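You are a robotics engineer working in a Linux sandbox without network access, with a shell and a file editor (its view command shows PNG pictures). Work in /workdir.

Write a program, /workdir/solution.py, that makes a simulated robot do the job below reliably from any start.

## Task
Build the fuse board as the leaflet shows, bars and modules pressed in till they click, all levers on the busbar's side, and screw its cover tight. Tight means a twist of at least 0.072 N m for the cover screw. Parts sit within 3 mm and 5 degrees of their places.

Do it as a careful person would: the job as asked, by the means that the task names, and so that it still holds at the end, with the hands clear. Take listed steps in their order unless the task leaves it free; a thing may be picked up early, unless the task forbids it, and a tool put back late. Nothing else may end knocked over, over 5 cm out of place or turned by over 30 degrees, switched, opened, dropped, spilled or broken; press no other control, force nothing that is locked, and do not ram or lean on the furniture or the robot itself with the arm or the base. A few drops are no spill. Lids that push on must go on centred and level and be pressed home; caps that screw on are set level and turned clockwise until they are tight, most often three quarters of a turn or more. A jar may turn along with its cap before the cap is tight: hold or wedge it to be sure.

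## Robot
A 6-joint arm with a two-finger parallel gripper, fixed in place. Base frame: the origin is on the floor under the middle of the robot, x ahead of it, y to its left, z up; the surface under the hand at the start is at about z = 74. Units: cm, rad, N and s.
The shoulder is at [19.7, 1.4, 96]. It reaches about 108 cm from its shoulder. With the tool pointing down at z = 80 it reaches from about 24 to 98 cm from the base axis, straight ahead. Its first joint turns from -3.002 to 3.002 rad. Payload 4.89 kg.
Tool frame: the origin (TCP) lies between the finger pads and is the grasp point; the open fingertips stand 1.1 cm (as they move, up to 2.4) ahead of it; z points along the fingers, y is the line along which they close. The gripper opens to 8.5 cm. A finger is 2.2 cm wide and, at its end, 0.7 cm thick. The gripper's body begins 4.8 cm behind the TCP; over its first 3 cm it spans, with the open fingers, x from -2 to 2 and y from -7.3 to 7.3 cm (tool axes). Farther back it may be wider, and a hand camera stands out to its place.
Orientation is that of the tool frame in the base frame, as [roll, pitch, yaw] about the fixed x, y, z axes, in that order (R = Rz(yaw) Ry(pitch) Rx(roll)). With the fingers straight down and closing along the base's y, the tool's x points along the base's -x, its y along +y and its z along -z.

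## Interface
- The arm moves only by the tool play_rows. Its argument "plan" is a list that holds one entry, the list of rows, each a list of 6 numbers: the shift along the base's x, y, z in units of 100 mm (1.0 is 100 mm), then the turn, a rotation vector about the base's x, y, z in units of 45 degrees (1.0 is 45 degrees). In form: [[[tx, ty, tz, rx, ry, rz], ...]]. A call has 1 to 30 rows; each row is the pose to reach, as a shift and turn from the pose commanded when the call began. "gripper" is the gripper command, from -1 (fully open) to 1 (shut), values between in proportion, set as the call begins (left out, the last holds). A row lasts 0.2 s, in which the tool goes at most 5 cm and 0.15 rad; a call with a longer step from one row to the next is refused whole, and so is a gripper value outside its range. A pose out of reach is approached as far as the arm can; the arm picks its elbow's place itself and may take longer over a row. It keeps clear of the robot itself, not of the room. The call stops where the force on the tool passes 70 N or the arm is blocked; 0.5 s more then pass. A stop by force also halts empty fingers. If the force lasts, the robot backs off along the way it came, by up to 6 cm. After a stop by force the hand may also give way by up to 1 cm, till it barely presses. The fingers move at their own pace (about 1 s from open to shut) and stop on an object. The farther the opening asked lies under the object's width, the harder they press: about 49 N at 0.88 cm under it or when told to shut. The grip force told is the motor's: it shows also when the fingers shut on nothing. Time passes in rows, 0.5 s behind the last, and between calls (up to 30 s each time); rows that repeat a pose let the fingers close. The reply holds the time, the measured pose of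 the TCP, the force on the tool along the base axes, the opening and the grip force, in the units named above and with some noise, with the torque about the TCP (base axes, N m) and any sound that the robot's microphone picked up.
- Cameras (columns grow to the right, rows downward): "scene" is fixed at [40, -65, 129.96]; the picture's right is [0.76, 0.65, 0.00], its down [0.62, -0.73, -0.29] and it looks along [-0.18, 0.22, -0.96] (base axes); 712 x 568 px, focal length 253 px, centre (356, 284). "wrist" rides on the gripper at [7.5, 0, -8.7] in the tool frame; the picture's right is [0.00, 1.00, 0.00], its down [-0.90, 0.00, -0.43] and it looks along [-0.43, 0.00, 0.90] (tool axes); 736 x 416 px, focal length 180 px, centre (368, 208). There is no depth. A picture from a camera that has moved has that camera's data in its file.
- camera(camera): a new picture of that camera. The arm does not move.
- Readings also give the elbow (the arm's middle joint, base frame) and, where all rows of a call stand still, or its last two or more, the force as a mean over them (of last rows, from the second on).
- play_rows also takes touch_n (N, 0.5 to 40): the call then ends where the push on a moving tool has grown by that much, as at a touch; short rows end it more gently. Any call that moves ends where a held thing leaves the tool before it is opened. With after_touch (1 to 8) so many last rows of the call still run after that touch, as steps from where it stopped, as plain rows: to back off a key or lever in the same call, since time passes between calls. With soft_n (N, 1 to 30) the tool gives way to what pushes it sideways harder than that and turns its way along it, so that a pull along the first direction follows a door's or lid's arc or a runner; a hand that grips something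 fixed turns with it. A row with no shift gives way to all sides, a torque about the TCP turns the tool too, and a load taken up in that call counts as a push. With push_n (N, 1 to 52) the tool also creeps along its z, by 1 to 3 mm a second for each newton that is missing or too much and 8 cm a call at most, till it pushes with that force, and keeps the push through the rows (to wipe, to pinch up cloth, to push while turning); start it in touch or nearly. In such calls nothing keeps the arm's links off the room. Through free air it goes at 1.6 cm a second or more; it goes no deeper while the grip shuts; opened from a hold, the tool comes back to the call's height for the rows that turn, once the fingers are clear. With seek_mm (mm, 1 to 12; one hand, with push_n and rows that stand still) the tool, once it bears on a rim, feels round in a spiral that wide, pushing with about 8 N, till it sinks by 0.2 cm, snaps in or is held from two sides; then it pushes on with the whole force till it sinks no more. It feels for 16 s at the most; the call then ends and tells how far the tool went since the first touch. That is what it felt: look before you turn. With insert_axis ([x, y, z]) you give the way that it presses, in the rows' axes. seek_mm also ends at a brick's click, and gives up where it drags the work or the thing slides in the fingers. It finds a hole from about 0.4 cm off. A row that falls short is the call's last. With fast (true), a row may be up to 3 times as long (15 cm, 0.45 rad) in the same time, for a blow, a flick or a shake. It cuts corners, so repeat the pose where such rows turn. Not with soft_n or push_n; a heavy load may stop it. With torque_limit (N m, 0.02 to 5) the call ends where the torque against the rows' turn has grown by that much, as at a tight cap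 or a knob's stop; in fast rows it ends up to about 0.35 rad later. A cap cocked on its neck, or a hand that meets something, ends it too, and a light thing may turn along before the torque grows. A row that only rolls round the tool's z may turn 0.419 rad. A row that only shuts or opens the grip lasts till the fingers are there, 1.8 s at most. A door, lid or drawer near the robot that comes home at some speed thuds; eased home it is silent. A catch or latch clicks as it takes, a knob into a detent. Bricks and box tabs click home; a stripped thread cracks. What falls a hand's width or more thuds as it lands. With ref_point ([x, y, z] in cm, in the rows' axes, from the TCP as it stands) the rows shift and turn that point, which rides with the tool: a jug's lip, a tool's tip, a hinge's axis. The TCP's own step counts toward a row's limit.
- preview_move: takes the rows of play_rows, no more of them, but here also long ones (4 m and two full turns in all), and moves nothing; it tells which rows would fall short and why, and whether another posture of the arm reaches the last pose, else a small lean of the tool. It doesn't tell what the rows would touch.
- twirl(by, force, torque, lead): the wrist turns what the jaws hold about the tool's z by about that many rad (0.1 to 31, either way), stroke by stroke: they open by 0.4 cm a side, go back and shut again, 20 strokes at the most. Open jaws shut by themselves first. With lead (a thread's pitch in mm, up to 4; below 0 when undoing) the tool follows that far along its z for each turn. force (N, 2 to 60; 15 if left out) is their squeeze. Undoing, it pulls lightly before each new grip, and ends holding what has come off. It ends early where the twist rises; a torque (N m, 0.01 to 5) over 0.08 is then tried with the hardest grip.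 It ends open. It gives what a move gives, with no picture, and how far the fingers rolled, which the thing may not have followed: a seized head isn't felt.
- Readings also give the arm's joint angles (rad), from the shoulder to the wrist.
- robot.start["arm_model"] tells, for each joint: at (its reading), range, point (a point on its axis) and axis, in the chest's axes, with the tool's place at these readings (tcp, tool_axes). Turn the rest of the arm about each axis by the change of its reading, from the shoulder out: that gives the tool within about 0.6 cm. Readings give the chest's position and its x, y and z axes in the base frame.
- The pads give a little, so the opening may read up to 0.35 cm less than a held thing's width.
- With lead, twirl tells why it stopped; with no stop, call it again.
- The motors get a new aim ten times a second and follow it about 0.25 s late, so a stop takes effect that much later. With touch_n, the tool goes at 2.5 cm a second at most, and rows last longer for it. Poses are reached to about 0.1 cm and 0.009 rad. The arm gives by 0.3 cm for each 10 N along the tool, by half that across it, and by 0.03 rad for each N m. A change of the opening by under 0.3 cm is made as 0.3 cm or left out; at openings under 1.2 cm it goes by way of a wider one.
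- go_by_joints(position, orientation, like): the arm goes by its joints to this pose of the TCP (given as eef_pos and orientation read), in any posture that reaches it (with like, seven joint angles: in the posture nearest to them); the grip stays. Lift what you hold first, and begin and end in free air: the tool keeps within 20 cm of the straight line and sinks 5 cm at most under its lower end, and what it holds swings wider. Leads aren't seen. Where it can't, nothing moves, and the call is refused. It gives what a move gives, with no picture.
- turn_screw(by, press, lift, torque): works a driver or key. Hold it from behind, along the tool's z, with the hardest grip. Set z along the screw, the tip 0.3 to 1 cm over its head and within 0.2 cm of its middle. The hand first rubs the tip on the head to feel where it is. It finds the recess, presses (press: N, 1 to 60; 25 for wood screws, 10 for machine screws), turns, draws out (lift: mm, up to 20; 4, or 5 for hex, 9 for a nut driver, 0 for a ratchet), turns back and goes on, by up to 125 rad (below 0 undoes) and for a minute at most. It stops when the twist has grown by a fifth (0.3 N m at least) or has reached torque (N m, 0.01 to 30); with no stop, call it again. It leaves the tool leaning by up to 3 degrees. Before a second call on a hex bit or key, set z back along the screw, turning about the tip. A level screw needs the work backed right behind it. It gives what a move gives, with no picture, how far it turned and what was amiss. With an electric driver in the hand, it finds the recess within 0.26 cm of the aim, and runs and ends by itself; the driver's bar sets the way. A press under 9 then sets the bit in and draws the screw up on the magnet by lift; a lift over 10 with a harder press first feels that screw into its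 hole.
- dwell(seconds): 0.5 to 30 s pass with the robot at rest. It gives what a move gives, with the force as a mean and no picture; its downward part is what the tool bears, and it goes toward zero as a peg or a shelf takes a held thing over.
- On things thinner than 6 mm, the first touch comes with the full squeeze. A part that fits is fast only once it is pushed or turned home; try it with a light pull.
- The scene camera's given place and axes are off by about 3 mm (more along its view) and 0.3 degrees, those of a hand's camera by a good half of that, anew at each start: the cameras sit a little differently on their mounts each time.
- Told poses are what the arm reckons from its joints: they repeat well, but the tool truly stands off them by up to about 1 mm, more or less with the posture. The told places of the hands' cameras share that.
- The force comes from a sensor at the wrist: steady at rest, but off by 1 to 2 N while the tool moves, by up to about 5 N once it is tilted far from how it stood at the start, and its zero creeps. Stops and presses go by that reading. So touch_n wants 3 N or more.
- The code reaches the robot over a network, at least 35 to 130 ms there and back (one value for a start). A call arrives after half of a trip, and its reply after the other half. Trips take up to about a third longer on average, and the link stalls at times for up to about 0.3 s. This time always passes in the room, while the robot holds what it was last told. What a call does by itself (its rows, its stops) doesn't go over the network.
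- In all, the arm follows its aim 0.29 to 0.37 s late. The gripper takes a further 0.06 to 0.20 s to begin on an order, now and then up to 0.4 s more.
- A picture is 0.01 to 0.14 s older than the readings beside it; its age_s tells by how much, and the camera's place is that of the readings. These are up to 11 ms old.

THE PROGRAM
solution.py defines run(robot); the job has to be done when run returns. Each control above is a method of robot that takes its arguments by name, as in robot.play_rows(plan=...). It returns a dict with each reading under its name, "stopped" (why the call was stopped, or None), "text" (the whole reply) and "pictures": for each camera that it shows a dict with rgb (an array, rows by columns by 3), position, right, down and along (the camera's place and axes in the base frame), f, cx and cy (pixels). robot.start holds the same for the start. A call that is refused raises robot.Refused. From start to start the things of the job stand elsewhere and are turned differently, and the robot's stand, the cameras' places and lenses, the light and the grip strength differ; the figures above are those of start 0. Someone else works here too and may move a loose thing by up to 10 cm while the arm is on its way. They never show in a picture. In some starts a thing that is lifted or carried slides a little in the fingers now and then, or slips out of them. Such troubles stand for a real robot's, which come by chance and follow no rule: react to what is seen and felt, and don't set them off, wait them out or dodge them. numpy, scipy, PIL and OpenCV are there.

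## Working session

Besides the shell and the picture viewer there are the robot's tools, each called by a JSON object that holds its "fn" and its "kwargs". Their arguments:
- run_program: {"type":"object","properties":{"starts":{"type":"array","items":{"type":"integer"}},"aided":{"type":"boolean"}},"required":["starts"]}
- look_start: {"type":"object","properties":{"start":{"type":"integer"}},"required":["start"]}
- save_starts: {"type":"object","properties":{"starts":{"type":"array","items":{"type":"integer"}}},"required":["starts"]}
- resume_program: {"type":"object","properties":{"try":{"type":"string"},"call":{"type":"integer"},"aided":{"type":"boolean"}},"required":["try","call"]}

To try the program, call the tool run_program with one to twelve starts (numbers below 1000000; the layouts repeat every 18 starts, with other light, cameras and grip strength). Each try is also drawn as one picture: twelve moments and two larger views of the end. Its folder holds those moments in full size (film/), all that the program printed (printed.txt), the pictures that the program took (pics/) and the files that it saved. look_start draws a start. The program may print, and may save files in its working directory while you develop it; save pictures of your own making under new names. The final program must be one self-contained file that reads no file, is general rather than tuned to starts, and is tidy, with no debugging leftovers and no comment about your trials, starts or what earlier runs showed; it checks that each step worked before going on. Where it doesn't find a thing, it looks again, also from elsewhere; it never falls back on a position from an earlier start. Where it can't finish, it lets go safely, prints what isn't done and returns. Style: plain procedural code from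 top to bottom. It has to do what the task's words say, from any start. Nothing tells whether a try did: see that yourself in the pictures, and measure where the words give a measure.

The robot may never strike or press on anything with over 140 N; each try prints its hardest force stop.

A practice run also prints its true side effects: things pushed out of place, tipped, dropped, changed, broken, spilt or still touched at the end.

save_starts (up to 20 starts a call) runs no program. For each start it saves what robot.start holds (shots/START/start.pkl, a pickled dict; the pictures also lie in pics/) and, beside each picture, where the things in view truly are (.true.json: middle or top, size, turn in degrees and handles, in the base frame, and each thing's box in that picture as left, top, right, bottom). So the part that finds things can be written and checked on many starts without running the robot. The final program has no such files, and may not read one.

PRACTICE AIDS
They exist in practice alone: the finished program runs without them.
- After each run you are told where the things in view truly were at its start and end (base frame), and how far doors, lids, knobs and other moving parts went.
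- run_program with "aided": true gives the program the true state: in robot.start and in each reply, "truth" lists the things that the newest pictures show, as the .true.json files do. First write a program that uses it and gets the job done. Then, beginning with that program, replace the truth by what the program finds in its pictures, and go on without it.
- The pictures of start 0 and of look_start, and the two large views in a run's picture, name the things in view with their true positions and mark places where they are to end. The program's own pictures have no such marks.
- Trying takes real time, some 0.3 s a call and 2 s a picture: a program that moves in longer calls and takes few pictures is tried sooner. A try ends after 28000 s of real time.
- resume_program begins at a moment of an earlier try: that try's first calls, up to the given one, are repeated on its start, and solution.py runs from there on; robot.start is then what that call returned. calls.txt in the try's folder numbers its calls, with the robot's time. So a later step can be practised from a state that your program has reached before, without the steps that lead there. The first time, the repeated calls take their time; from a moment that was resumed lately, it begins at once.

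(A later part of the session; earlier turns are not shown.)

```bash
cd /workdir && for s in 110 114 117 118; do echo == $s; ./lr 045_start$s 0 100000 160 | head -50; done
```

```text
== 110
 42 survey DONE t 121 real 307 cpu 45
 90 install DONE busbar t 210 real 379 cpu 49
 187 install DONE neutral bar t 432 real 668 cpu 63
 274 install DONE earth bar t 634 real 959 cpu 77
 314 install DONE cable entry t 722 real 1041 cpu 78
 352 install DONE cable entry t 813 real 1123 cpu 80
 445 install DONE main switch t 1020 real 1338 cpu 84
 535 install DONE earth leakage switch t 1233 real 1551 cpu 88
 580 install DONE orange lb t 1331 real 1659 cpu 89
 623 install DONE orange lb t 1421 real 1750 cpu 91
 668 install DONE blue lb t 1518 real 1864 cpu 93
 712 install DONE blue lb t 1619 real 1963 cpu 95
 755 install DONE green lb t 1775 real 2485 cpu 135
 797 install DONE green lb t 1867 real 2570 cpu 137
 862 install DONE blanking module t 2015 real 2707 cpu 139
 904 install DONE cover t 2108 real 2802 cpu 141
 973 head_height 0.90
 973 set_screw DONE screw t 2277 real 2943 cpu 143
1027 . [ 71.43 -28.49 84.83] F [ 1. -1.6 -0.9] w 0.38 stopped in row 19: the held thing left the tool
1027 tap TROUBLE the screw slipped out of the fingers
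1027 set_screw TROUBLE the screw slipped out of the fingers
1041 any 1 screw case 4 score 0.17 [-11.4 -0.6 8.4] tilt 160 
1041 find_again screw True astray True [-11.4 -0.6 8.4] tilt 160
1053 head_height 0.86
1053 set_screw DONE screw t 2473 real 3110 cpu 149
1117 screw turned 12.322 twist -0.03 tip [11.69 0.02 8.66] None real 3338
1122 screw turned 13.91 twist -0.01 tip [11.7 -0.07 8.48] None real 3438
1127 screw turned 11.903 twist -0.22 tip [11.83 0.03 7.76] the twist has grown real 3529
1146 screw turned 8.412 twist -0.01 tip [-11.7 0.17 8.66] None real 3649
1149 screw turned 13.718 twist -0.01 tip [-11.77 0.17 8.48] None real 3733
1153 screw turned 13.509 twist -0.22 tip [-11.75 0.19 7.75] the twist has grown real 3824
1205 head_height 0.40
1215 head_height 0.38
1215 tighten DONE t 3167 real 3990 cpu 154
1243 put_back DONE t 3231 real 4042 cpu 154
== 114
 42 survey DONE t 120 real 328 cpu 48
 132 install DONE busbar t 328 real 622 cpu 67
 183 . [ 14.24 -71.04 79.54] F [1.4 1.2 1. ] w 7.65 stopped in row 21: the held thing left the tool
 183 put TROUBLE the neutral bar slipped out of the fingers
 183 install TROUBLE the neutral bar slipped out of the fingers
 194 find_again neutral bar True astray False [42.8 -9.6 0.6] tilt 90
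 253 install DONE neutral bar t 650 real 1001 cpu 82
 341 install DONE earth bar t 856 real 1190 cpu 86
 381 install DONE cable entry t 947 real 1285 cpu 88
 420 install DONE cable entry t 1038 real 1379 cpu 89
 466 install DONE main switch t 1134 real 1476 cpu 91
 537 install DONE earth leakage switch t 1305 real 1648 cpu 93
 581 install DONE orange lb t 1401 real 1748 cpu 95
 624 install DONE orange lb t 1496 real 1856 cpu 97
 669 install DONE blue lb t 1592 real 1959 cpu 99
 716 install DONE blue lb t 1729 real 2478 cpu 139
 763 install DONE green lb t 1828 real 2575 cpu 141
 809 . [ 28.2 -62.54 83.29] F [ 0.2 -0.5 1.8] w 3.87 stopped in row 5: the held thing left the tool
 809 install TROUBLE the green lb slipped out of the fingers
 820 find_again green lb True astray False [28.3 -9.5 3.9] tilt 0
 856 install DONE green lb t 2033 real 2752 cpu 146
 919 install DONE blanking module t 2177 real 2875 cpu 148
 959 install DONE cover t 2265 real 2965 cpu 150
1029 head_height 0.85
1029 set_screw DONE screw t 2431 real 3106 cpu 152
1115 head_height 0.87
1115 set_screw DONE screw t 2629 real 3289 cpu 154
1180 screw turned 14.573 twist 0.00 tip [11.62 -0.02 8.95] None real 3563
1183 screw turned 15.987 twist -0.02 tip [1.154e+01 1.000e-02 8.840e+00] None real 3678
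1188 screw turned 4.363 twist -0.02 tip [11.61 0.02 8.39] the twist has grown real 3765
1205 screw turned 16.336 twist -0.01 tip [-11.92 -0.19 8.55] None real 3901
1208 screw turned 14.242 twist 0.00 tip [-11.81 -0.23 8.42] None real 3989
1211 screw turned 9.687 twist -0.22 tip [-11.64 -0.09 7.75] the twist has grown real 4080
1275 head_height 0.38
1285 head_height 0.39
1285 tighten DONE t 3342 real 4255 cpu 158
1301 . [ 73.61 -20.13 89.29] F [ 0.5 -1.8 1.1] w 2.31 stopped in row 5: the held thing left the tool
1301 put TROUBLE the screwdriver slipped out of the fingers
1301 put_back TROUBLE the screwdriver slipped out of the fingers
1312 find_again screwdriver True astray False [-29.1 -11.2 1.1] tilt 87
1338 put_back DONE t 3454 real 4337 cpu 161
== 117
 44 survey DONE t 130 real 304 cpu 49
 227 install DONE busbar t 535 real 935 cpu 70
 249 . [ 40.01 -92.47 78.81] F [-1. -0.6 -0.3] w 2.02 stopped in row 5: the held thing left the tool
 249 install TROUBLE the neutral bar slipped out of the fingers
 260 find_again neutral bar True astray False [50.1 20.3 0.6] tilt 90
 341 install DONE neutral bar t 830 real 1198 cpu 81
 406 install DONE earth bar t 989 real 1360 cpu 85
 446 install DONE cable entry t 1085 real 1451 cpu 86
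 486 install DONE cable entry t 1188 real 1554 cpu 88
 554 install DONE main switch t 1347 real 1718 cpu 90
 626 install DONE earth leakage switch t 1516 real 1893 cpu 92
 648 . [ 29.6 -65.23 93.23] F [ 1.3 -1.3 -1.4] w 4.0 stopped in row 4: the held thing left the tool
 648 install TROUBLE the orange lb slipped out of the fingers
 668 any 1 orange lb case 4 score 0.08 [22. -8.4 4.3] tilt 113 err [-8.99 7.73 0.4 ] tyaw -139.0 tilt 0
 676 any 2 orange lb bench 4 score 0.62 [ 24.1 -11.2 0.8] tilt 90 err [ 5.09 10.47 -1.36] tyaw -133.0 tilt 68
 678 find_again orange lb True astray False [ 24.1 -11.2 0.8] tilt 90
 688 find_again orange lb True astray False [ 24.2 -11.2 0.9] tilt 90
 701 any 3 green lb case 4 score 0.08 [21.3 -7.7 5.7] tilt 103 err [7.04 5.36 3.82] tyaw -133.0 tilt 74
 709 any 4 green lb bench 4 score 1.18 [34.9 -7. 2.1] tilt 69 err [-2.51 -4.31 0.22] tyaw -133.0 tilt 74
 709 find_again green lb True astray True [34.9 -7. 2.1] tilt 69
 747 any 5 orange lb case 4 score 0.56 [-18.6 -17.8 3.9] tilt 0 err [ 1.458e+01 4.210e+01 -2.000e-02] tyaw -139.0 tilt 0
 749 find_again orange lb True astray False [-18.6 -17.8 3.9] tilt 0
 817 install DONE orange lb t 2055 real 2772 cpu 167
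 863 install DONE orange lb t 2156 real 2863 cpu 169
 888 any 6 blue lb case 4 score 0.00 [ 1.6 26.1 2.4] tilt 101 err [ 17.72 -19.03 -4.01] tyaw -138.0 tilt 0
 896 any 7 blue lb bench 4 score 0.71 [30.7 -8.6 0.8] tilt 91 err [ 6.58 11.87 -3.06] tyaw -129.0 tilt 0
 898 find_again blue lb True astray True [30.7 -8.6 0.8] tilt 91
 911 any 8 green lb case 4 score 0.00 [-0.2 27. 3.6] tilt 80 err [43.13 8.69 -0.26] tyaw -114.0 tilt 0
 919 any 9 green lb bench 4 score 0.69 [36.2 -6.8 2. ] tilt 72 err [-2.8 -4.94 1.06] tyaw -17.0 tilt 90
 919 find_again green lb True astray True [36.2 -6.8 2. ] tilt 72
 928 pinch blue lb cost 1.5 open 6.2 lean 1 h -0.23 w 4.46
 942 rescue blue lb done astray False
 972 find_again blue lb True astray False [25.1 1.8 0.9] tilt 90
1010 any 10 blue lb case 4 score 0.42 [23.5 -6. 3.9] tilt 0 err [13.71 14.86 -0.04] tyaw -129.0 tilt 0
1012 find_again blue lb True astray False [23.5 -6. 3.9] tilt 0
1077 install DONE blue lb t 2693 real 3330 cpu 204
1104 any 11 green lb case 4 score -0.02 [-5.5 26.1 8.7] tilt 99 err [ 20.31 -16.71 2.32] tyaw -138.0 tilt 0
1112 any 12 green lb bench 4 score 1.25 [37.7 -6.7 0.8] tilt 90 err [-7.67 7.94 -3.09] tyaw -114.0 tilt 0
1114 find_again green lb True astray False [37.7 -6.7 0.8] tilt 90
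1146 install DONE blue lb t 2873 real 3480 cpu 218
1173 any 13 green lb case 4 score 0.00 [-1.3 25. 5.8] tilt 42 err [ 16.48 -18.77 -0.58] tyaw -137.0 tilt 0
1181 any 14 green lb bench 4 score 1.30 [37.7 -6.7 0.8] tilt 91 err [-7.65 7.94 -3.09] tyaw -114.0 tilt 0
1183 find_again green lb True astray True [37.7 -6.7 0.8] tilt 91
1191 pinch green lb cost 1.5 open 6.2 lean 0 h -0.21 w 4.54
1204 rescue green lb done astray False
1216 . [ 38.64 -57.53 78.62] F [ 1.1 -3.9 -1.4] w 4.03 stopped in row 5: the held thing left the tool
1216 install TROUBLE the green lb slipped out of the fingers
1227 find_again green lb True astray False [30. -8.3 0.9] tilt 90
1268 any 15 green lb case 4 score 0.27 [30. -7.8 3.8] tilt 1 err [-2.71 13.97 -0.06] tyaw -114.0 tilt 0
1270 find_again green lb True astray True [30. -7.8 3.8] tilt 1
== 118
 40 survey DONE t 118 real 317 cpu 45
 61 install TROUBLE the fingers missed the busbar
 76 install TROUBLE the fingers missed the busbar
 136 install DONE busbar t 352 real 622 cpu 66
```

```bash
cd /workdir && dmesg 2>/dev/null | tail -5; cat /sys/fs/cgroup/memory.events 2>/dev/null; cat /sys/fs/cgroup/memory.max /sys/fs/cgroup/memory.peak 2>/dev/null; for s in 108 111 112 113 115 116 119; do echo == $s $(ls runs/045_start$s | wc -l) $(ls -la --time-style=full-iso runs/045_start$s/log.txt 2>/dev/null | cut -c25-60); tail -2 runs/045_start$s/log.txt 2>/dev/null| cut -c1-150; done; ls -la --time-style=full-iso runs/045_start1{09,18,10,14,17}/log.txt; df -h /workdir | tail -1
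```

```text
== 108 143 20815 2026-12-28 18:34:14.127421856
 720    plan green lever breaker last True w 4.44 back [0. 0. 1.] open 6.0/6.0 to [ 67.33 -54.44  76.5 ] yaw 125.9 up [0. 0. 1.] q [-0.9  0.9  1.   1.
 723      refit green lever breaker True 0.78 view 126 moved [ 0.03 -0.04] 0.2 err [ 0.03 -0.1  -0.03] tyaw 120.0 tilt 0
== 111 128 21329 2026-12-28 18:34:14.847624511
 755  album 4 True [0.49, 0.49] view 111 moved [-0.04  0.02] 0.1 err [ 0.03 -0.   -0.  ] tyaw -138.0 tilt 0
 764      album 4 True [0.5, 0.5] view 115 moved [-0.01 -0.  ] 0.0 err [ 0.03 -0.01 -0.  ] tyaw -138.0 tilt 0
== 112 131 20446 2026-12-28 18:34:14.675624518
 701      press True z 9.74
 701    seat blue lever breaker h 0.03 off [-0.05 -0.03]
== 113 143 21553 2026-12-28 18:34:12.923624593
 726    plan blue lever breaker last True w 4.44 back [0. 0. 1.] open 6.0/6.0 to [ 51.82 -48.71  76.5 ] yaw -135.1 up [0. 0. 1.] q [-1.   0.6  1.6  2.
 729      refit blue lever breaker True 0.83 view 128 moved [-0.02  0.01] 0.2 err [-0.09  0.01 -0.03] tyaw -135.0 tilt 0
== 115 130 20787 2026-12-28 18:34:11.255624664
 687      press True z 9.97
 687    seat orange lever breaker h 0.03 off [-0.05  0.02]
== 116 142 20390 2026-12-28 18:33:53.487625423
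 711      tap 0.51 at [-7.2   0.58  3.01] F [ 1.  -0.1  0.4]
 714      tap 0.16 at [-7.22  0.04  2.66] F [0.8 0.2 0.8]
== 119 105 18333 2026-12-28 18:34:12.747624600
 710      tap 0.49 at [8.12 0.51 2.99] F [0.2 1.6 0.7]
 713      tap 0.13 at [8.16 0.04 2.63] F [0.4 0.4 0.4]
-rw-r--r-- 1 agent agent  1721 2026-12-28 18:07:01.911694271 +0000 runs/045_start109/log.txt
-rw-r--r-- 1 agent agent 35680 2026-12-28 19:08:11.802096821 +0000 runs/045_start110/log.txt
-rw-r--r-- 1 agent agent 39447 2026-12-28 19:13:14.768250941 +0000 runs/045_start114/log.txt
-rw-r--r-- 1 agent agent 55765 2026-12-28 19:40:01.176507120 +0000 runs/045_start117/log.txt
-rw-r--r-- 1 agent agent  6563 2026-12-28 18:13:17.711678217 +0000 runs/045_start118/log.txt
/dev/vda        252G   12G   71G  14% /
```

```bash
cd /workdir && cat src/d_vision.py
```

```text
# ---------------------------------------------------------------- seeing

HUES = [(24, 28, 39, 43), (8, 13, 25, 29), (-30, -15, 8, 13), (39, 44, 75, 90), (75, 95, 150, 170), (190, 205, 240, 260)]
WOOD_TINT = np.float32([1.21, 1.0, 0.74])
ON_BENCH = np.eye(6)[[0, 1, 5]]


def ramp(values, zero, one):
    return np.clip((values - zero) / (one - zero), 0, 1)


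def rays(view, u, v):
    """The directions in which a view's pixels look."""
    ahead = np.stack(np.broadcast_arrays((u - view.centre[0]) / view.f, (v - view.centre[1]) / view.f, 1.0), -1)
    return ahead @ eye_of(view)[:3, :3].T


def eye_of(view):
    return view.told @ world.mount[view.camera]


def project(view, points):
    seen = apply(inverse(eye_of(view)), points)
    return view.f * seen[..., :2] / np.maximum(seen[..., 2:], 0.01) + view.centre


def sample(image, pixels, how=cv2.INTER_LINEAR):
    pixels = np.float32(pixels).reshape(len(pixels), -1, 2)
    return cv2.remap(image, pixels, None, how)


def balance(view):
    """Gains that take the camera's colour cast out, judged by the wood of the bench."""
    hue, strength, light = cv2.split(cv2.cvtColor(view.rgb, cv2.COLOR_RGB2HSV))
    wood = (abs(hue - 32) < 14) & (abs(strength - 0.46) < 0.14) & (light > 50) & (light < 245) & (view.weight > 0.2 * view.weight.max())
    tints = world.tints[view.camera]
    if wood.mean() > 0.02 and len(tints) < 12:
        tints.append(np.median(view.rgb[wood] / view.rgb[wood][:, 1:2], 0))
    return WOOD_TINT / np.median(tints, 0) if tints else np.ones(3, np.float32)


def shades_of(view):
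    """How much each pixel looks like each of the colours."""
    rgb = view.rgb * (1 + (balance(view) - 1) * ramp(view.rgb[..., 1:2], 255, 235))
    hue, strength, _ = cv2.split(cv2.cvtColor(rgb, cv2.COLOR_RGB2HSV))
    hue[hue > 300] -= 360
    coloured = ramp(strength + 0.07 * (abs(hue - 30) > 20), 0.2, 0.33)
    shades = [coloured * ramp(hue, a, b) * ramp(hue, d, c) for a, b, c, d in HUES]
    wood, warmth = shades[WOOD] * ramp(strength, 0.56, 0.48), rgb[..., 0] - rgb[..., 2]

    def against_wood(image, width):
        usual = (image * wood * view.weight).sum() / ((wood * view.weight).sum() + 1e-6) + 0.01
        return image * (cv2.blur(wood, (width, width)) + 0.01) / (cv2.blur(image * wood, (width, width)) + 0.01 * usual)

    light = against_wood(rgb.mean(2), 61)
    pale = (1 - coloured) * ramp(light, 0.55, 0.9)
    dark = np.maximum((1 - coloured) * ramp(light, 1.05, 0.75), ramp(light, 0.55, 0.35) * ramp(strength, 0.55, 0.38))
    steel = ramp(against_wood(warmth, 21), 0.85, 0.5) * ramp(against_wood(strength, 21), 0.97, 0.8)
    brass = ramp(hue, 28, 34) * ramp(hue, 65, 55) * ramp(strength, 0.4, 0.52)
    hole = ramp(light / (cv2.erode(light, cv2.circle(np.zeros((9, 9), np.uint8), (4, 4), 4, 1)) + 0.01), 0.95, 0.7)
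    not_wood = 1 - ramp(strength, 0.17, 0.27) * ramp(abs(hue - 32), 14, 9) * ramp(np.maximum(light, strength), 0.28, 0.38)
    shades += [pale, dark, steel, brass, hole, np.maximum(1 - coloured, dark), not_wood, shades[WOOD] * ramp(warmth, 0, 150)]
    return [np.uint8(255 * shade) for shade in shades]


def view_of(camera, picture):
    """A picture with its camera's pose, its colours, and a weight for each pixel by how sharply it sees from above."""
    told = pose(np.column_stack([picture["right"], picture["down"], picture["along"]]), picture["position"])
    robot = np.vstack([moved(arm.at, hand(arm.opening)), arm_outline(arm.at) if camera == "scene" else NO_BOXES])
    view = Record(camera=camera, tool=arm.aim, told=told, f=picture["f"], centre=np.array([picture["cx"], picture["cy"]]) - 0.5,
                           rgb=cv2.GaussianBlur(np.float32(picture["rgb"]), (0, 0), 0.6),
                           robot=robot[np.linalg.norm(robot[:, :3] - told[:3, 3], axis=1) > 2.5])
    rows, columns = view.rgb.shape[:2]
    ways = rays(view, np.arange(1.5, columns, 4), np.arange(1.5, rows, 4)[:, None])
    free = np.isinf(first_hit(told[:3, 3], ways.reshape(-1, 3), np.vstack([view.robot, moved(arm.at, arm.load)]))[0]).reshape(ways.shape[:2])
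    steep = np.maximum(-ways[..., 2], 0) / np.linalg.norm(ways, axis=2)
    weight = free * steep ** 6 * (view.f / max(told[2, 3] - world.bench, 20)) ** 2 / 30
    view.weight = cv2.resize(np.float32(weight), (columns, rows))
    view.shades = shades_of(view)
    return view


def plan_view(views, colour, corner, size, grain):
    """A map of one colour in the level plane through the corner, blended from the views."""
    total, weights = np.zeros(size[::-1], np.float32), 1e-4
    for view in views:
        lens = np.array([[view.f, 0, view.centre[0]], [0, view.f, view.centre[1]], [0, 0, 1]])
        warp = lens @ (inverse(eye_of(view)) @ pose(grain * AXES, corner))[:3, [0, 1, 3]]
        shade, weight = (cv2.warpPerspective(image, warp, size, flags=cv2.WARP_INVERSE_MAP | cv2.INTER_LINEAR)
                         for image in (view.shades[colour], view.weight))
        total += shade * weight
        weights += weight
    return total / weights / 255


def footprints(shapes, low, size, grain):
    """A map from the corner low on, with 1 under each set of points."""
    marks = np.zeros(size[::-1], np.uint8)
    for points in shapes:
        cv2.fillConvexPoly(marks, cv2.convexHull(np.int32(np.round((points[:, :2] - low) / grain))), 1)
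    return marks


def pattern(kind, rest):
    """The thing seen from above: points with their colours, in groups; the last group rings it and should differ."""
    boxes, step = moved(rest, kind.boxes), kind.grain / 2
    ring = max(3, round(0.42 / step) * (kind is SCREW))
    line_up = np.arange(-kind.radius - (ring + 3) * step, kind.radius + (ring + 3) * step, step)
    starts = np.stack(np.broadcast_arrays(line_up, line_up[:, None], 50.0), -1)
    drop, index = first_hit(starts.reshape(-1, 3), np.tile(-UP, (starts.size // 3, 1)), boxes)
    empty = (np.isinf(drop) | (kind.colours[index] == WOOD)).reshape(starts.shape[:2])
    away, nearest = distance_transform_edt(empty, return_indices=True)
    colours = kind.colours[index].reshape(empty.shape)[tuple(nearest)]
    starts[..., 2] -= drop.reshape(empty.shape)[tuple(nearest)]
    groups = []
    for colour in np.unique(kind.colours):
        depth = distance_transform_edt(~empty & (colours == colour))
        if depth.max() > 1:
            groups.append(depth >= min(np.percentile(depth[depth > 0], 75), 2))
    colours[empty & np.isin(colours, (BRASS, STEEL, DARK))] = NOT_WOOD if kind is SCREW else PLAIN
    groups = [np.c_[starts[group], colours[group]] for group in groups + [(away >= ring) & (away <= ring + 1)]]
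    return [group[np.unique(np.int32(np.arange(40) * 0.618 % 1 * len(group)))] for group in groups]


def agreement(kind, means):
    """One score from the mean shade of each group of a pattern. A screw is told from an edge by the bare wood all round it."""
    return np.prod([mean + 0.03 for mean in means[:-1]], 0) ** (1 / (len(means) - 1)) * (1 - means[-1]) ** (4 if kind is SCREW else 1)


def search(kind, rest, views, low, high, count, others):
    """The poses between two corners of the bench where the thing's pattern suits the views best."""
    grain, groups, maps = kind.grain, pattern(kind, rest), {}
    edge = int(kind.radius / grain) + 6
    columns, rows = np.int32((high - low) / grain)
    for group in groups:
        group[:, 2] = np.round(group[:, 2] / grain) * grain
        for height, colour in set(map(tuple, group[:, 2:])) - set(maps):
            maps[height, colour] = plan_view(views, int(colour), np.r_[low - edge * grain, world.bench + height],
                                             (columns + 2 * edge, rows + 2 * edge), grain)
    free = cv2.dilate(footprints([world.outline], low, (columns, rows), grain), np.ones((3, 3)), iterations=int(max(1, kind.radius - 10) / grain))
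    free &= ~footprints(corners_of(others[others[:, 2] < world.bench + 8]), low, (columns, rows), grain)
    found = []
    for half_turn in (0, 180):
        best, best_yaw = np.zeros((2, rows, columns), np.float32)
        for yaw in range(half_turn, half_turn + 180, 5):
            means = []
            for group in groups:
                cells = np.int32(np.round(apply(spin(2, yaw), group[:, :3]) / grain)) + edge
                total = np.zeros_like(best)
                for (i, j, _), key in zip(cells, group[:, 2:]):
                    total += maps[tuple(key)][j:j + rows, i:i + columns]
                means.append(total / len(group))
            score = agreement(kind, means) * free
            best_yaw[score > best] = yaw
            best = np.maximum(best, score)
        for j, i in np.argwhere((best >= cv2.dilate(best, np.ones((9, 9)))) & (best > 0.15)):
            found.append((best[j, i], shift(*(low + grain * np.array([i, j])), world.bench) @ spin(2, best_yaw[j, i]) @ rest))
    return [T for _, T in sorted(found, key=lambda f: -f[0])[:count]]


def in_sight(view, points, boxes):
    """Which points lie in the picture, hidden neither by the robot nor by the boxes."""
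    eye, pixels = eye_of(view)[:3, 3], project(view, points)
    seen = ((pixels > 6) & (pixels < 2 * view.centre - 6)).all(1)
    if seen.any():
        ways, middle = eye - points[seen], points[seen].mean(0)
        share = np.clip((boxes[:, :3] - middle) @ (eye - middle) / np.sum((eye - middle) ** 2), 0, 1)
        aside = np.linalg.norm(boxes[:, :3] - middle - share[:, None] * (eye - middle), axis=1)
        near = aside < np.linalg.norm(boxes[:, 3:6], axis=1) + np.linalg.norm(points[seen] - middle, axis=1).max()
        seen[seen] = first_hit(points[seen], ways, np.vstack([view.robot, boxes[near]]), -0.025)[0] > 1
    return seen


def edge_profiles(kind, T, views, others, reach):
    """For each edge point in sight, the contrast across the edge in quarter pixels,
    and how fast the point moves that way with a twist of the thing and with one of the camera."""
    points, ways, middle = apply(T, kind.points), kind.ways @ T[:3, :3].T, apply(T, kind.middle)
    steps, boxes = np.arange(-reach - 0.5, reach + 0.6, 0.25), np.vstack([moved(T, kind.boxes), others])
    contrasts, rates = [np.zeros((0, len(steps) - 4))], [np.zeros((0, 12))]
    for view in views:
        along, eye = project(view, points + 0.01 * ways) - project(view, points), eye_of(view)
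        seen = in_sight(view, points, boxes) & (np.linalg.norm(along, axis=1) > 0.016)
        if not seen.any():
            continue
        at, along = points[seen], along[seen] / np.linalg.norm(along[seen], axis=1)[:, None]
        pixels, across = project(view, at), along[:, ::-1] * (-1, 1)
        strip = sum(sample(view.rgb, (pixels + k * along)[:, None] + across[:, None] * steps[:, None], cv2.INTER_CUBIC) for k in (-1, 0, 1))
        contrasts.append(np.linalg.norm(strip[:, 4:] - strip[:, :-4], axis=2) / (strip.mean((1, 2)) + 60)[:, None])
        rate = np.stack([((project(view, at + 0.001 * way) - pixels) * across).sum(1) / 0.001 for way in AXES], 1)
        rates.append(np.c_[rate, np.cross(at - middle, rate), -rate @ eye[:3, :3], np.cross(rate, at - eye[:3, 3]) @ eye[:3, :3]])
    return np.vstack(contrasts), np.vstack(rates)


def nearest_edges(contrast, reach):
    """How many pixels off the likeliest edge lies in each profile, and how clear it is."""
    steps = np.linspace(-reach, reach, contrast.shape[1])[1:-1]
    peaks = (contrast[:, 1:-1] >= contrast[:, :-2]) & (contrast[:, 1:-1] > contrast[:, 2:])
    peak = (peaks * np.sqrt(contrast[:, 1:-1]) * np.exp(-0.5 * (steps / (0.6 * reach)) ** 2)).argmax(1)
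    before, top, after = (contrast[np.arange(len(peak)), peak + k] for k in range(3))
    return steps[peak] + 0.125 * (before - after) / np.minimum(before - 2 * top + after, -1e-4), peaks.any(1) * ramp(top, 0.03, 0.2)


def robust_solution(A, miss, weight, scale, doubt):
    """Least squares that gives way to outliers; doubt is how far each unknown may be expected to be off."""
    x = np.zeros(A.shape[1])
    for width in (3, 2, 1, 1, 1):
        trust = weight ** 2 / (1 + ((miss - A @ x) / (width * scale)) ** 2) / (4 * scale) ** 2
        x = np.linalg.solve(A.T @ (A * trust[:, None]) + np.diag(1 / doubt ** 2), A.T @ (trust * miss))
    return x


def twisted(T, twist, about=np.zeros(3)):
    return pose(rotation_matrix(twist[3:]), about + twist[:3]) @ pose(place=-about) @ T


def align(kind, T, views, others, slack, freedom=ON_BENCH):
    """Tries all small moves of a pose, up to slack in each of three ways, and takes the one that meets the most edges."""
    sizes = np.where(freedom[:, 3:].any(1), slack / kind.radius * 1.5, slack)
    twists = (np.indices((11, 11, 11)).reshape(3, -1).T / 5 - 1) * sizes @ freedom
    contrast, rates = edge_profiles(kind, T, views, others, 20)
    if not len(contrast):
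        return T
    keep = slice(None, None, 1 + len(contrast) // 1000)
    blur = 4 * np.clip(0.12 * slack * np.median(np.linalg.norm(rates[:, :3], axis=1)), 0.3, 2)
    ridges = gaussian_filter1d(np.sqrt(np.minimum(contrast[keep], 0.5)), blur, axis=1)
    cells = np.clip(np.int32(4 * (rates[keep, :6] @ twists.T + 20) + 0.5), 0, ridges.shape[1] - 1)
    return twisted(T, twists[np.take_along_axis(ridges, cells, 1).sum(0).argmax()], apply(T, kind.middle))


def fit(kind, T, views, others=NO_BOXES, freedom=ON_BENCH, reaches=(2.5, 1.5, 1.5), mount=False):
    """Moves a pose, by the twists allowed, till the thing's edges lie on those in the views. Also gives the share that do."""
    doubt = np.r_[np.where(freedom[:, 3:].any(1), 0.1, 0.5), [0.2] * 3, [0.004] * 3]
    for reach in reaches:
        contrast, rates = edge_profiles(kind, T, views, others, reach)
        miss, weight = nearest_edges(contrast, reach)
        A = np.c_[rates[:, :6] @ freedom.T, rates[:, 6:] * mount]
        x = robust_solution(A, miss, weight, 0.15 * reach, doubt)
        T = twisted(T, x[:-6] @ freedom, apply(T, kind.middle))
        world.mount["wrist"] = world.mount["wrist"] @ twisted(np.eye(4), x[-6:])
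    return T, (np.sqrt(weight) * (abs(miss - A @ x) < 0.6)).sum() / (len(miss) + 5)


def repeats(kind, T):
    """Whether the thing, seen from above, has a row of like edges along its length."""
    return abs(T[2, 0]) < 0.5 if kind is BUSBAR else kind in (EARTH_BAR, NEUTRAL_BAR) and T[2, 2] > 0.5


def best_along(kind, T, view, others):
    """Of the fits along a bar's length, gives the one whose blocks, as flat colours, explain the view best."""
    reach = 4.5 if kind is BUSBAR else 3.0
    margin = (reach + 0.3, 0.1, 0.1)
    window = project(view, corners_of(solids([kind.points.min(0) - margin, kind.points.max(0) + margin], T))[0])
    rows, columns = np.nonzero(footprints([window], 0, view.weight.shape[::-1], 1) & (view.weight > 0))
    rows, columns = rows[::1 + len(rows) // 2500], columns[::1 + len(rows) // 2500]
    red, green, blue = np.log(view.rgb[rows, columns].T + 15)

    def explained(S):
        far, index = first_hit(eye_of(view)[:3, 3], rays(view, columns, rows), moved(S, kind.boxes))
        labels = np.where(np.isinf(far), 0, index + 1)
        return sum((np.bincount(labels, tone) ** 2 / np.maximum(np.bincount(labels), 1)).sum() for tone in (red - green, blue - green, green / 3))

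    return max((fit(kind, T @ shift(x), [view], others)[0] for x in np.arange(-reach, reach + 0.1, 0.3)), key=explained)


def right_way_up(T, views, others):
    """A cable entry's pose, or the same upside down, whichever has its two pale spots where the views show them: nearer to its top."""
    angles = np.arange(0, 2 * np.pi, 0.3)
    rim, ways = (np.stack([np.cos(a), 0 * a, np.sin(a)], 1) for a in (angles, angles + np.pi / 2))
    spots = Record(points=np.vstack([0.75 * rim + (x, y, 1.9) for x in (-1, 1) for y in (-0.69, 0.69)]), ways=np.tile(ways, (4, 1)),
                   boxes=ENTRY.boxes, middle=ENTRY.middle)
    return max((T, T @ shift(z=3.4) @ spin(1, 180)), key=lambda S: edge_profiles(spots, S, views, others, 1)[0].max(1).sum())


def register(kind, T, views, others, slack):
    """The best fit within about slack of a pose, and the share of its edges that the views bear out."""
    return max((fit(kind, S, views, others) for S in (T, align(kind, T, views, others, slack))), key=lambda f: f[1])


def screw_in(view, place, others):
    """The pose of a screw that lies near a place, from its outline against the wood; None if no outline there is a screw's."""
    low, grain = place[:2] - 3, 0.04
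    count, labels = cv2.connectedComponents(np.uint8(plan_view([view], STEEL, np.r_[low, world.bench + 0.33], (150, 150), grain) > 0.5))
    blobs = [np.argwhere(labels == k)[:, ::-1] * grain + low for k in range(1, count)]
    for blob in sorted((b for b in blobs if 0.6 < len(b) * grain ** 2 < 1.4), key=lambda b: np.linalg.norm(b.mean(0) - place[:2])):
        spread = blob - blob.mean(0)
        way = np.linalg.svd(spread, full_matrices=False)[2][0]
        way *= -np.sign(((spread @ way) ** 3).sum())
        along, across = spread @ way, spread @ (-way[1], way[0])
        T = shift(*(blob.mean(0) + way * (along.max() + along.min()) / 2), world.bench) @ spin(2, heading(way)) @ SCREW.rests[0]
        if 1.45 < np.ptp(along) < 1.95 and gap(moved(T, SCREW.bulk), others) > -0.2:
            if np.ptp(across[along < -0.35]) + 0.12 < np.ptp(across[along > 0.2]) < 1.15:
                return T
    return None


def likeness(kind, T, views, others=NO_BOXES):
    """How well the colours in the views bear out that the thing is at T."""
    groups = pattern(kind, pose(T[:3, :3]))
    members = np.concatenate([[k] * len(group) for k, group in enumerate(groups)]).astype(int)
    points, colours = np.vstack(groups)[:, :3] + T[:3, 3], np.int32(np.vstack(groups)[:, 3])
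    shade, weights = np.zeros((2, len(points)))
    for view in views:
        pixels = project(view, points)
        weight = sample(view.weight, pixels)[:, 0] * in_sight(view, points + 0.05 * UP, np.vstack([moved(T, kind.boxes), others]))
        for colour in set(colours):
            shade += (colours == colour) * weight * sample(view.shades[colour], pixels)[:, 0] / 255
        weights += weight
    shade, weights = (np.bincount(members, values, len(groups)) for values in (shade, weights))
    return agreement(kind, shade / (weights + 1e-6))
```

```bash
cd /workdir && cat lr; for s in 108 111 112 113 115 116 119; do echo == $s; ./lr 045_start$s 0 100000 150 | grep -v "DONE" | head -24; done; echo; ./lr 045_start117 1270 100000 150 | head -40
```

```text
#!/bin/bash
# lr RUN FROM TO [width]: only the trouble-related lines
sed 's/  */ /g' runs/$1*/log.txt | awk -v a=${2:-0} -v b=${3:-99999} '$1>=a && $1<=b' | grep -E "INJECT| any |find_again|pinch|nudge|rescue|press_in|TROUBLE|left the|DONE|seek_every|head_h|screw turned" | grep -vE "^ *[0-9]+ (rescue|seat|pick|drive|swivel) TROUBLE" | sed 's/lever breaker/lb/g; s/; the commanded.*//' | cut -c1-${4:-150}
== 108
== 111
 496 install TROUBLE the cable entry did not go into its place
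== 112
 654 install TROUBLE the blue lb did not go into its place
== 113
== 115
 159 . [ 12.91 -53.87 76.24] F [-2.97 2.06 10.51] w 5.12 stopped in row 2: the held thing left the tool
 173 install TROUBLE the fingers missed the neutral bar
 184 find_again neutral bar True astray False [ 42.9 -17.7 0.6] tilt 90
 334 install TROUBLE the earth bar did not go into its place
 549 . [ 23.82 -68.96 89.1 ] F [-0.4 0.2 -0.8] w 4.09 stopped in row 4: the held thing left the tool
 549 put TROUBLE the earth leakage switch slipped out of the fingers
 549 install TROUBLE the earth leakage switch slipped out of the fingers
 560 find_again earth leakage switch True astray False [49.1 8.2 1.8] tilt 90
== 116
== 119
 510 install TROUBLE the cable entry did not go into its place

1270 find_again green lb True astray True [30. -7.8 3.8] tilt 1
1280 pinch green lb cost 0.4 open 3.6 lean 15 h -0.05 w 1.76
1293 rescue green lb done astray False
1310 any 16 green lb case 4 score 0.20 [30.1 -8. 3.8] tilt 0 err [-2.9 14.01 -0.08] tyaw -114.0 tilt 0
1312 find_again green lb True astray False [30.1 -8. 3.8] tilt 0
1325 . [ 35.83 -58.53 93.18] F [ 0.9 -2. -1.1] w 4.07 stopped in row 4: the held thing left the tool
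1325 install TROUBLE the green lb slipped out of the fingers
1345 any 17 green lb case 4 score 0.03 [26.5 -4.3 5.2] tilt 66 err [ 2.22 13.71 1.28] tyaw -114.0 tilt 0
1353 any 18 green lb bench 4 score 0.77 [28.7 -6.4 3.9] tilt 0 err [-0.77 13.72 -0.04] tyaw -114.0 tilt 0
1355 find_again green lb True astray False [28.7 -6.4 3.9] tilt 0
1374 any 19 green lb case 4 score 0.25 [28.9 -6.4 3.8] tilt 0 err [-0.9 13.62 -0.06] tyaw -114.0 tilt 0
1376 find_again green lb True astray False [28.9 -6.4 3.8] tilt 0
1387 . [ 41.96 -58.45 93.32] F [ 2.1 -2.1 -1.7] w 4.07 stopped in row 9: the held thing left the tool
1387 install TROUBLE the green lb slipped out of the fingers
1407 any 20 green lb case 4 score 0.13 [25.9 -4.8 4.5] tilt 81 err [ 2.34 14.4 0.58] tyaw -114.0 tilt 0
1415 any 21 green lb bench 4 score 0.68 [26.5 -5.3 3.8] tilt 0 err [ 1.6 14.41 -0.1 ] tyaw -114.0 tilt 0
1417 find_again green lb True astray False [26.5 -5.3 3.8] tilt 0
1436 any 22 green lb case 4 score 0.33 [26.6 -5.2 3.8] tilt 0 err [ 1.52 14.27 -0.07] tyaw -114.0 tilt 0
1438 find_again green lb True astray False [26.6 -5.2 3.8] tilt 0
1501 install DONE green lb t 3800 real 4265 cpu 290
1543 install DONE green lb t 3896 real 4352 cpu 292
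1607 install DONE blanking module t 4051 real 4476 cpu 294
1649 install DONE cover t 4144 real 4575 cpu 296
1694 head_height 0.87
1694 set_screw DONE screw t 4255 real 4679 cpu 298
1764 head_height 0.91
1764 set_screw DONE screw t 4431 real 4838 cpu 299
1831 screw turned 13.125 twist -0.03 tip [11.66 -0.16 8.62] None real 5126
1834 screw turned 14.207 twist 0.00 tip [11.58 -0.07 8.41] None real 5244
1839 screw turned 8.762 twist -0.22 tip [11.69 -0.04 7.77] the twist has grown real 5338
1858 screw turned 14.207 twist -0.04 tip [-11.68 -0.11 8.62] None real 5474
1861 screw turned 12.287 twist -0.01 tip [-11.68 -0.07 8.44] None real 5556
1864 screw turned 8.395 twist -0.01 tip [-11.66 -0.07 8.68] None real 5635
1868 screw turned 0.262 twist 0.00 tip [-11.72 0. 8.04] the twist has grown real 5666
1934 head_height 0.41
1944 head_height 0.39
1944 tighten DONE t 5181 real 5856 cpu 304
1971 put_back DONE t 5246 real 5898 cpu 305
```

```bash
cd /workdir && ./lg 045_start118 40 140 170 | cut -c1-170 | head -60; ./lg 045_start109 0 66 170 | head -20;  ./lg 043_start103 0 66 170 | head -12
```

```text
 40 confirm screw True view 18 [ 65.31 -26.79 74.42] yaw 55.5 up [-0.99 0. 0.17] 
 40 survey DONE t 118 real 317 cpu 45
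 49 album 4 True [0.49, 0.49] view 22 moved [-0.01 0.01] 0.0 err [-0.04 0. 0. ] tyaw -135.0 tilt 0
 51 confirm busbar True view 23 [ 39.1 -36.03 74.6 ] yaw 46.3 up [0. 1. 0.] err [0.04 0.07 0. ] tyaw 46.0 tilt 90
 51 plan busbar last False w 2.6 back [-0.71 0.71 0. ] open 4.2/4.2 to [ 38.13 -45.35 81.5 ] yaw -150.0 up [-1. 0. 0.] q [-1.2 0.8 1.2 1.3 1.7 -0.1]
 54 refit busbar True 0.71 view 24 moved [ 0.06 -0.06] 0.3 err [0.11 0.01 0. ] tyaw 46.0 tilt 90
 61 pick TROUBLE the fingers missed the busbar
 61 install TROUBLE the fingers missed the busbar
 62 recover done
 64 refit case True 0.6 view 25 moved [ 0.01 -0.01] 0.0 err [-0.02 -0. 0. ] tyaw -135.0 tilt 0
 66 confirm busbar True view 26 [ 39.38 -36.44 74.6 ] yaw 45.4 up [0. 1. 0.] err [0. 0.05 0. ] tyaw 46.0 tilt 90
 66 plan busbar last False w 2.6 back [-0.71 0.71 0. ] open 4.2/4.2 to [ 38.13 -45.35 81.5 ] yaw -150.0 up [-1. 0. 0.] q [-1.2 0.8 1.2 1.3 1.7 -0.1]
 69 refit busbar True 0.66 view 27 moved [ 0.06 -0.06] 0.3 err [ 0.07 -0. 0. ] tyaw 46.0 tilt 90
 76 pick TROUBLE the fingers missed the busbar
 76 install TROUBLE the fingers missed the busbar
 77 recover done
 79 refit case True 0.62 view 28 moved [-0.04 0.01] 0.0 err [-0.06 0.01 0. ] tyaw -135.0 tilt 0
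 81 confirm busbar True view 29 [ 39.62 -36.81 74.6 ] yaw 44.3 up [0. 1. 0.] err [-0.07 0.06 0. ] tyaw 44.0 tilt 90
 81 plan busbar last False w 2.6 back [-0.71 0.71 0. ] open 4.2/4.2 to [ 38.13 -45.35 81.5 ] yaw -150.0 up [-1. 0. 0.] q [-1.2 0.8 1.2 1.3 1.7 -0.1]
 84 refit busbar True 0.69 view 30 moved [ 0.09 -0.09] 0.3 err [ 0.02 -0.03 0. ] tyaw 44.0 tilt 90
 91 pick busbar w 2.59 grip 48.5
 93 grip [0.44, 0.45] view 31 changed [ 0.04 0.04 -0. ] 0.0 err [ 0.06 0.05 -0.04] tyaw -104.0 tilt 90
 96 touch 0.61 over aim; z 8.56 F [-0.2 0.1 1.2]
 103 confirm busbar True view 32 [ 38.07 -45.56 81.5 ] yaw -151.4 up [-1. 0. 0.] err [0.03 0.02 0. ] tyaw -150.0 tilt 90
 103 plan busbar last True w 1.2 back [0. 0. 1.] open 2.8/2.1 to [ 57.36 -45.44 77.25] yaw -135.1 up [0. 0. 1.] q [-0.9 0.7 1.6 2.2 1.6 1.4]
 107 refit busbar True 0.71 view 33 moved [-0.1 0.02] 2.5 err [-0.04 -0.01 0. ] tyaw -150.0 tilt 90
 115 pick busbar w 1.22 grip 43.7
 118 grip [0.52, 0.58] view 34 changed [ 0.05 0.01 -0. ] 0.0 err [0. 0.09 0.04] tyaw -135.0 tilt 1
 118 refit case True 0.66 view 34 moved [0.03 0.03] 0.0 err [-0.03 0.04 0. ] tyaw -135.0 tilt 0
 122 tap 0.47 at [-1.84 -6.08 3.72] F [ 0.6 -0.5 0.4]
 125 tap 0.21 at [-1.83 -6.46 3.46] F [ 0.7 -1.1 0.1]
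 131 . [ 57.48 -45.51 80.44] F [ 0.62 -1.68 14.11] w 1.22 None ['heard: snap']
 132 press True z 6.44
 132 seat busbar h -0.02 off [-0.02 0.14]
 136 install DONE busbar t 352 real 622 cpu 66
 27 survey TROUBLE the case and the leaflet were not found
 28 recover done
 5 survey TROUBLE the case and the leaflet were not found
 6 recover done
 31 confirm screwdriver True view 13 [85.1 19.5 74.54] yaw 29.5 up [-1. 0. 0.05] 
 34 confirm orange lever breaker True view 14 [ 31.76 -29.12 74. ] yaw -135.9 up [0. 0. 1.] err [ 0.06 -0.02 -0.03] tyaw -136.0 tilt 0
 36 confirm blanking module False view 15 [68.7 15.88 74. ] yaw 55.0 up [0. 0. 1.] err [-5.7 1.78 2.57] tyaw 50.0 tilt 90
 38 confirm blanking module False view 16 [68.7 15.88 74. ] yaw 55.0 up [0. 0. 1.] err [-5.7 1.78 2.57] tyaw 50.0 tilt 90
 40 confirm blanking module True view 17 [72.22 11.44 74.88] yaw 50.5 up [-1. 0. 0.] err [ 0.03 0.02 -0.02] tyaw 50.0 tilt 90
 42 confirm screw True view 18 [81.84 22.52 74.42] yaw -28.7 up [-0.99 0. 0.17] 
 45 confirm screw False view 19 [ 31.92 -21.02 74.42] yaw 72.5 up [-0.99 0. 0.17] 
 47 confirm screw False view 20 [ 31.92 -21.02 74.42] yaw 72.5 up [-0.99 0. 0.17] 
 50 confirm screw False view 21 [ 31.92 -21.02 74.42] yaw 72.5 up [-0.99 0. 0.17] 
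 52 confirm screw False view 22 [ 31.92 -21.02 74.42] yaw 72.5 up [-0.99 0. 0.17] 
```

```bash
cd /workdir && ./lg 045_start111 385 530 150 | grep -v "neighbours\|album" | awk '{ if ($2=="tap") {printf "%s[%s%s,%s] ", $3,$5,$6,$7} else print }' | cut -c1-900; echo; ./lg 045_start119 400 550 150 | grep -v "neighbours\|album" | awk '{ if ($2=="tap") {printf "%s[%s%s,%s] ", $3,$5,$6,$7} else print }' | cut -c1-900
```

```text
3.01[[-5.929.81,7.01]] 3.04[[-5.949.92,7.04]] 2.39[[-6.179.86,6.39]]  401 press False z 9.45
2.90[[-5.969.9,6.9] 3.38[[-6.9.67,7.38]] 3.14[[-5.9710.02,7.14]] 3.16[[-6.259.85,7.16]] 2.76[[-6.199.97,6.76]]  429 press False z 9.89
2.86[[-5.939.83,6.86]] 3.00[[-5.89.93,7.] 3.24[[-6.169.72,7.24]] 3.12[[-6.149.97,7.12]] 3.20[[-5.929.77,7.2] 3.24[[-5.919.99,7.24]]  496 seat TROUBLE the cable entry did not go into its place
 496 install TROUBLE the cable entry did not go into its place
 499 grip [0.48, 0.65] view 73 changed [0.08 0.02 0. ] 0.0 err [ 0.15 -0.06 0.06] tyaw -9.0 tilt 0
 502 touch 0.63 over aim; z 4.06 F [ 0.6 -0.8 1.9]
 508 recover done
 510 refit case True 0.46 view 74 moved [-0.11 -0.02] 0.2 err [-0. -0.09 -0. ] tyaw -138.0 tilt 0
 512 confirm cable entry True view 75 [ 73.12 -14.1 74. ] yaw -9.1 up [0. 0. 1.] err [0.02 0. 0. ] tyaw -9.0 tilt 0
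 512 plan cable entry last True w 1.38 back [0. 0. 1.] open 3.0/3.0 to [ 79.4 -48.45 78. ] yaw -137.2 up [0. 0. 1.] q [-0.7 1.1 0.6 1.8 1.6 1.7]
 515 refit cable entry True 0.66 view 76 moved [0.08 0.03] 0.3 err [0.1 0.03 0. ] tyaw -9.0 tilt 0
 525 pick cable entry w 1.39 grip 20.3
 527 grip [0.59, 0.7] view 77 changed [-0.02 0.09 -0. ] 0.0 err [ 0. -0.11 0.02] tyaw -137.0 tilt 0
 527 refit case True 0.47 view 77 moved [ 0.06 -0.03] 0.1 err [ 0.05 -0.12 -0. ] tyaw -138.0 tilt 0

2.96[[5.829.9,6.96]] 2.75[[6.069.9,6.75]]  413 press False z 9.80
2.30[[6.9.75,6.3]  423 press False z 9.43
2.49[[5.94,10.07]  434 press False z 9.73
2.94[[5.849.94,6.94]] 2.86[[5.99.99,6.86]] 3.16[[6.29.86,7.16]] 2.86[[6.129.98,6.86]] 3.30[[5.99.77,7.3] 3.10[[5.91,10.03]  510 seat TROUBLE the cable entry did not go into its place
 510 install TROUBLE the cable entry did not go into its place
 513 grip [0.51, 0.63] view 71 changed [-0.03 -0.03 -0. ] 0.0 err [ 0.05 -0.12 0.01] tyaw 119.0 tilt 0
 516 touch 0.61 over aim; z 4.06 F [-0.1 1.7 1. ]
 522 recover done
 524 refit case True 0.49 view 72 moved [-0.05 0. ] 0.4 err [-0.11 -0.07 0. ] tyaw -135.0 tilt 0
 526 confirm cable entry True view 73 [ 44.78 -30.2 74. ] yaw 119.2 up [0. 0. 1.] err [-0.02 -0. 0. ] tyaw 119.0 tilt 0
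 526 plan cable entry last True w 1.38 back [0. 0. 1.] open 3.0/3.0 to [ 66.1 -46.69 78. ] yaw 44.9 up [0. 0. 1.] q [-0.8 0.8 1.3 2.1 1.6 1.5]
 529 refit cable entry True 0.52 view 74 moved [ 0.01 -0.1 ] 0.8 err [-0.01 -0.1 0. ] tyaw 119.0 tilt 0
 536 pick cable entry w 1.4 grip 19.1
 538 grip [0.48, 0.63] view 75 changed [-0.14 0.05 0. ] 0.0 err [-0.14 -0.26 -0. ] tyaw 45.0 tilt 0
 538 refit case True 0.47 view 75 moved [0.1 0.03] 0.3 err [-0.01 -0.04 0. ] tyaw -135.0 tilt 0
2.99[[5.949.91,6.99]] 3.06[[5.919.87,7.06]] 2.99[[5.879.95,6.99]] 
```

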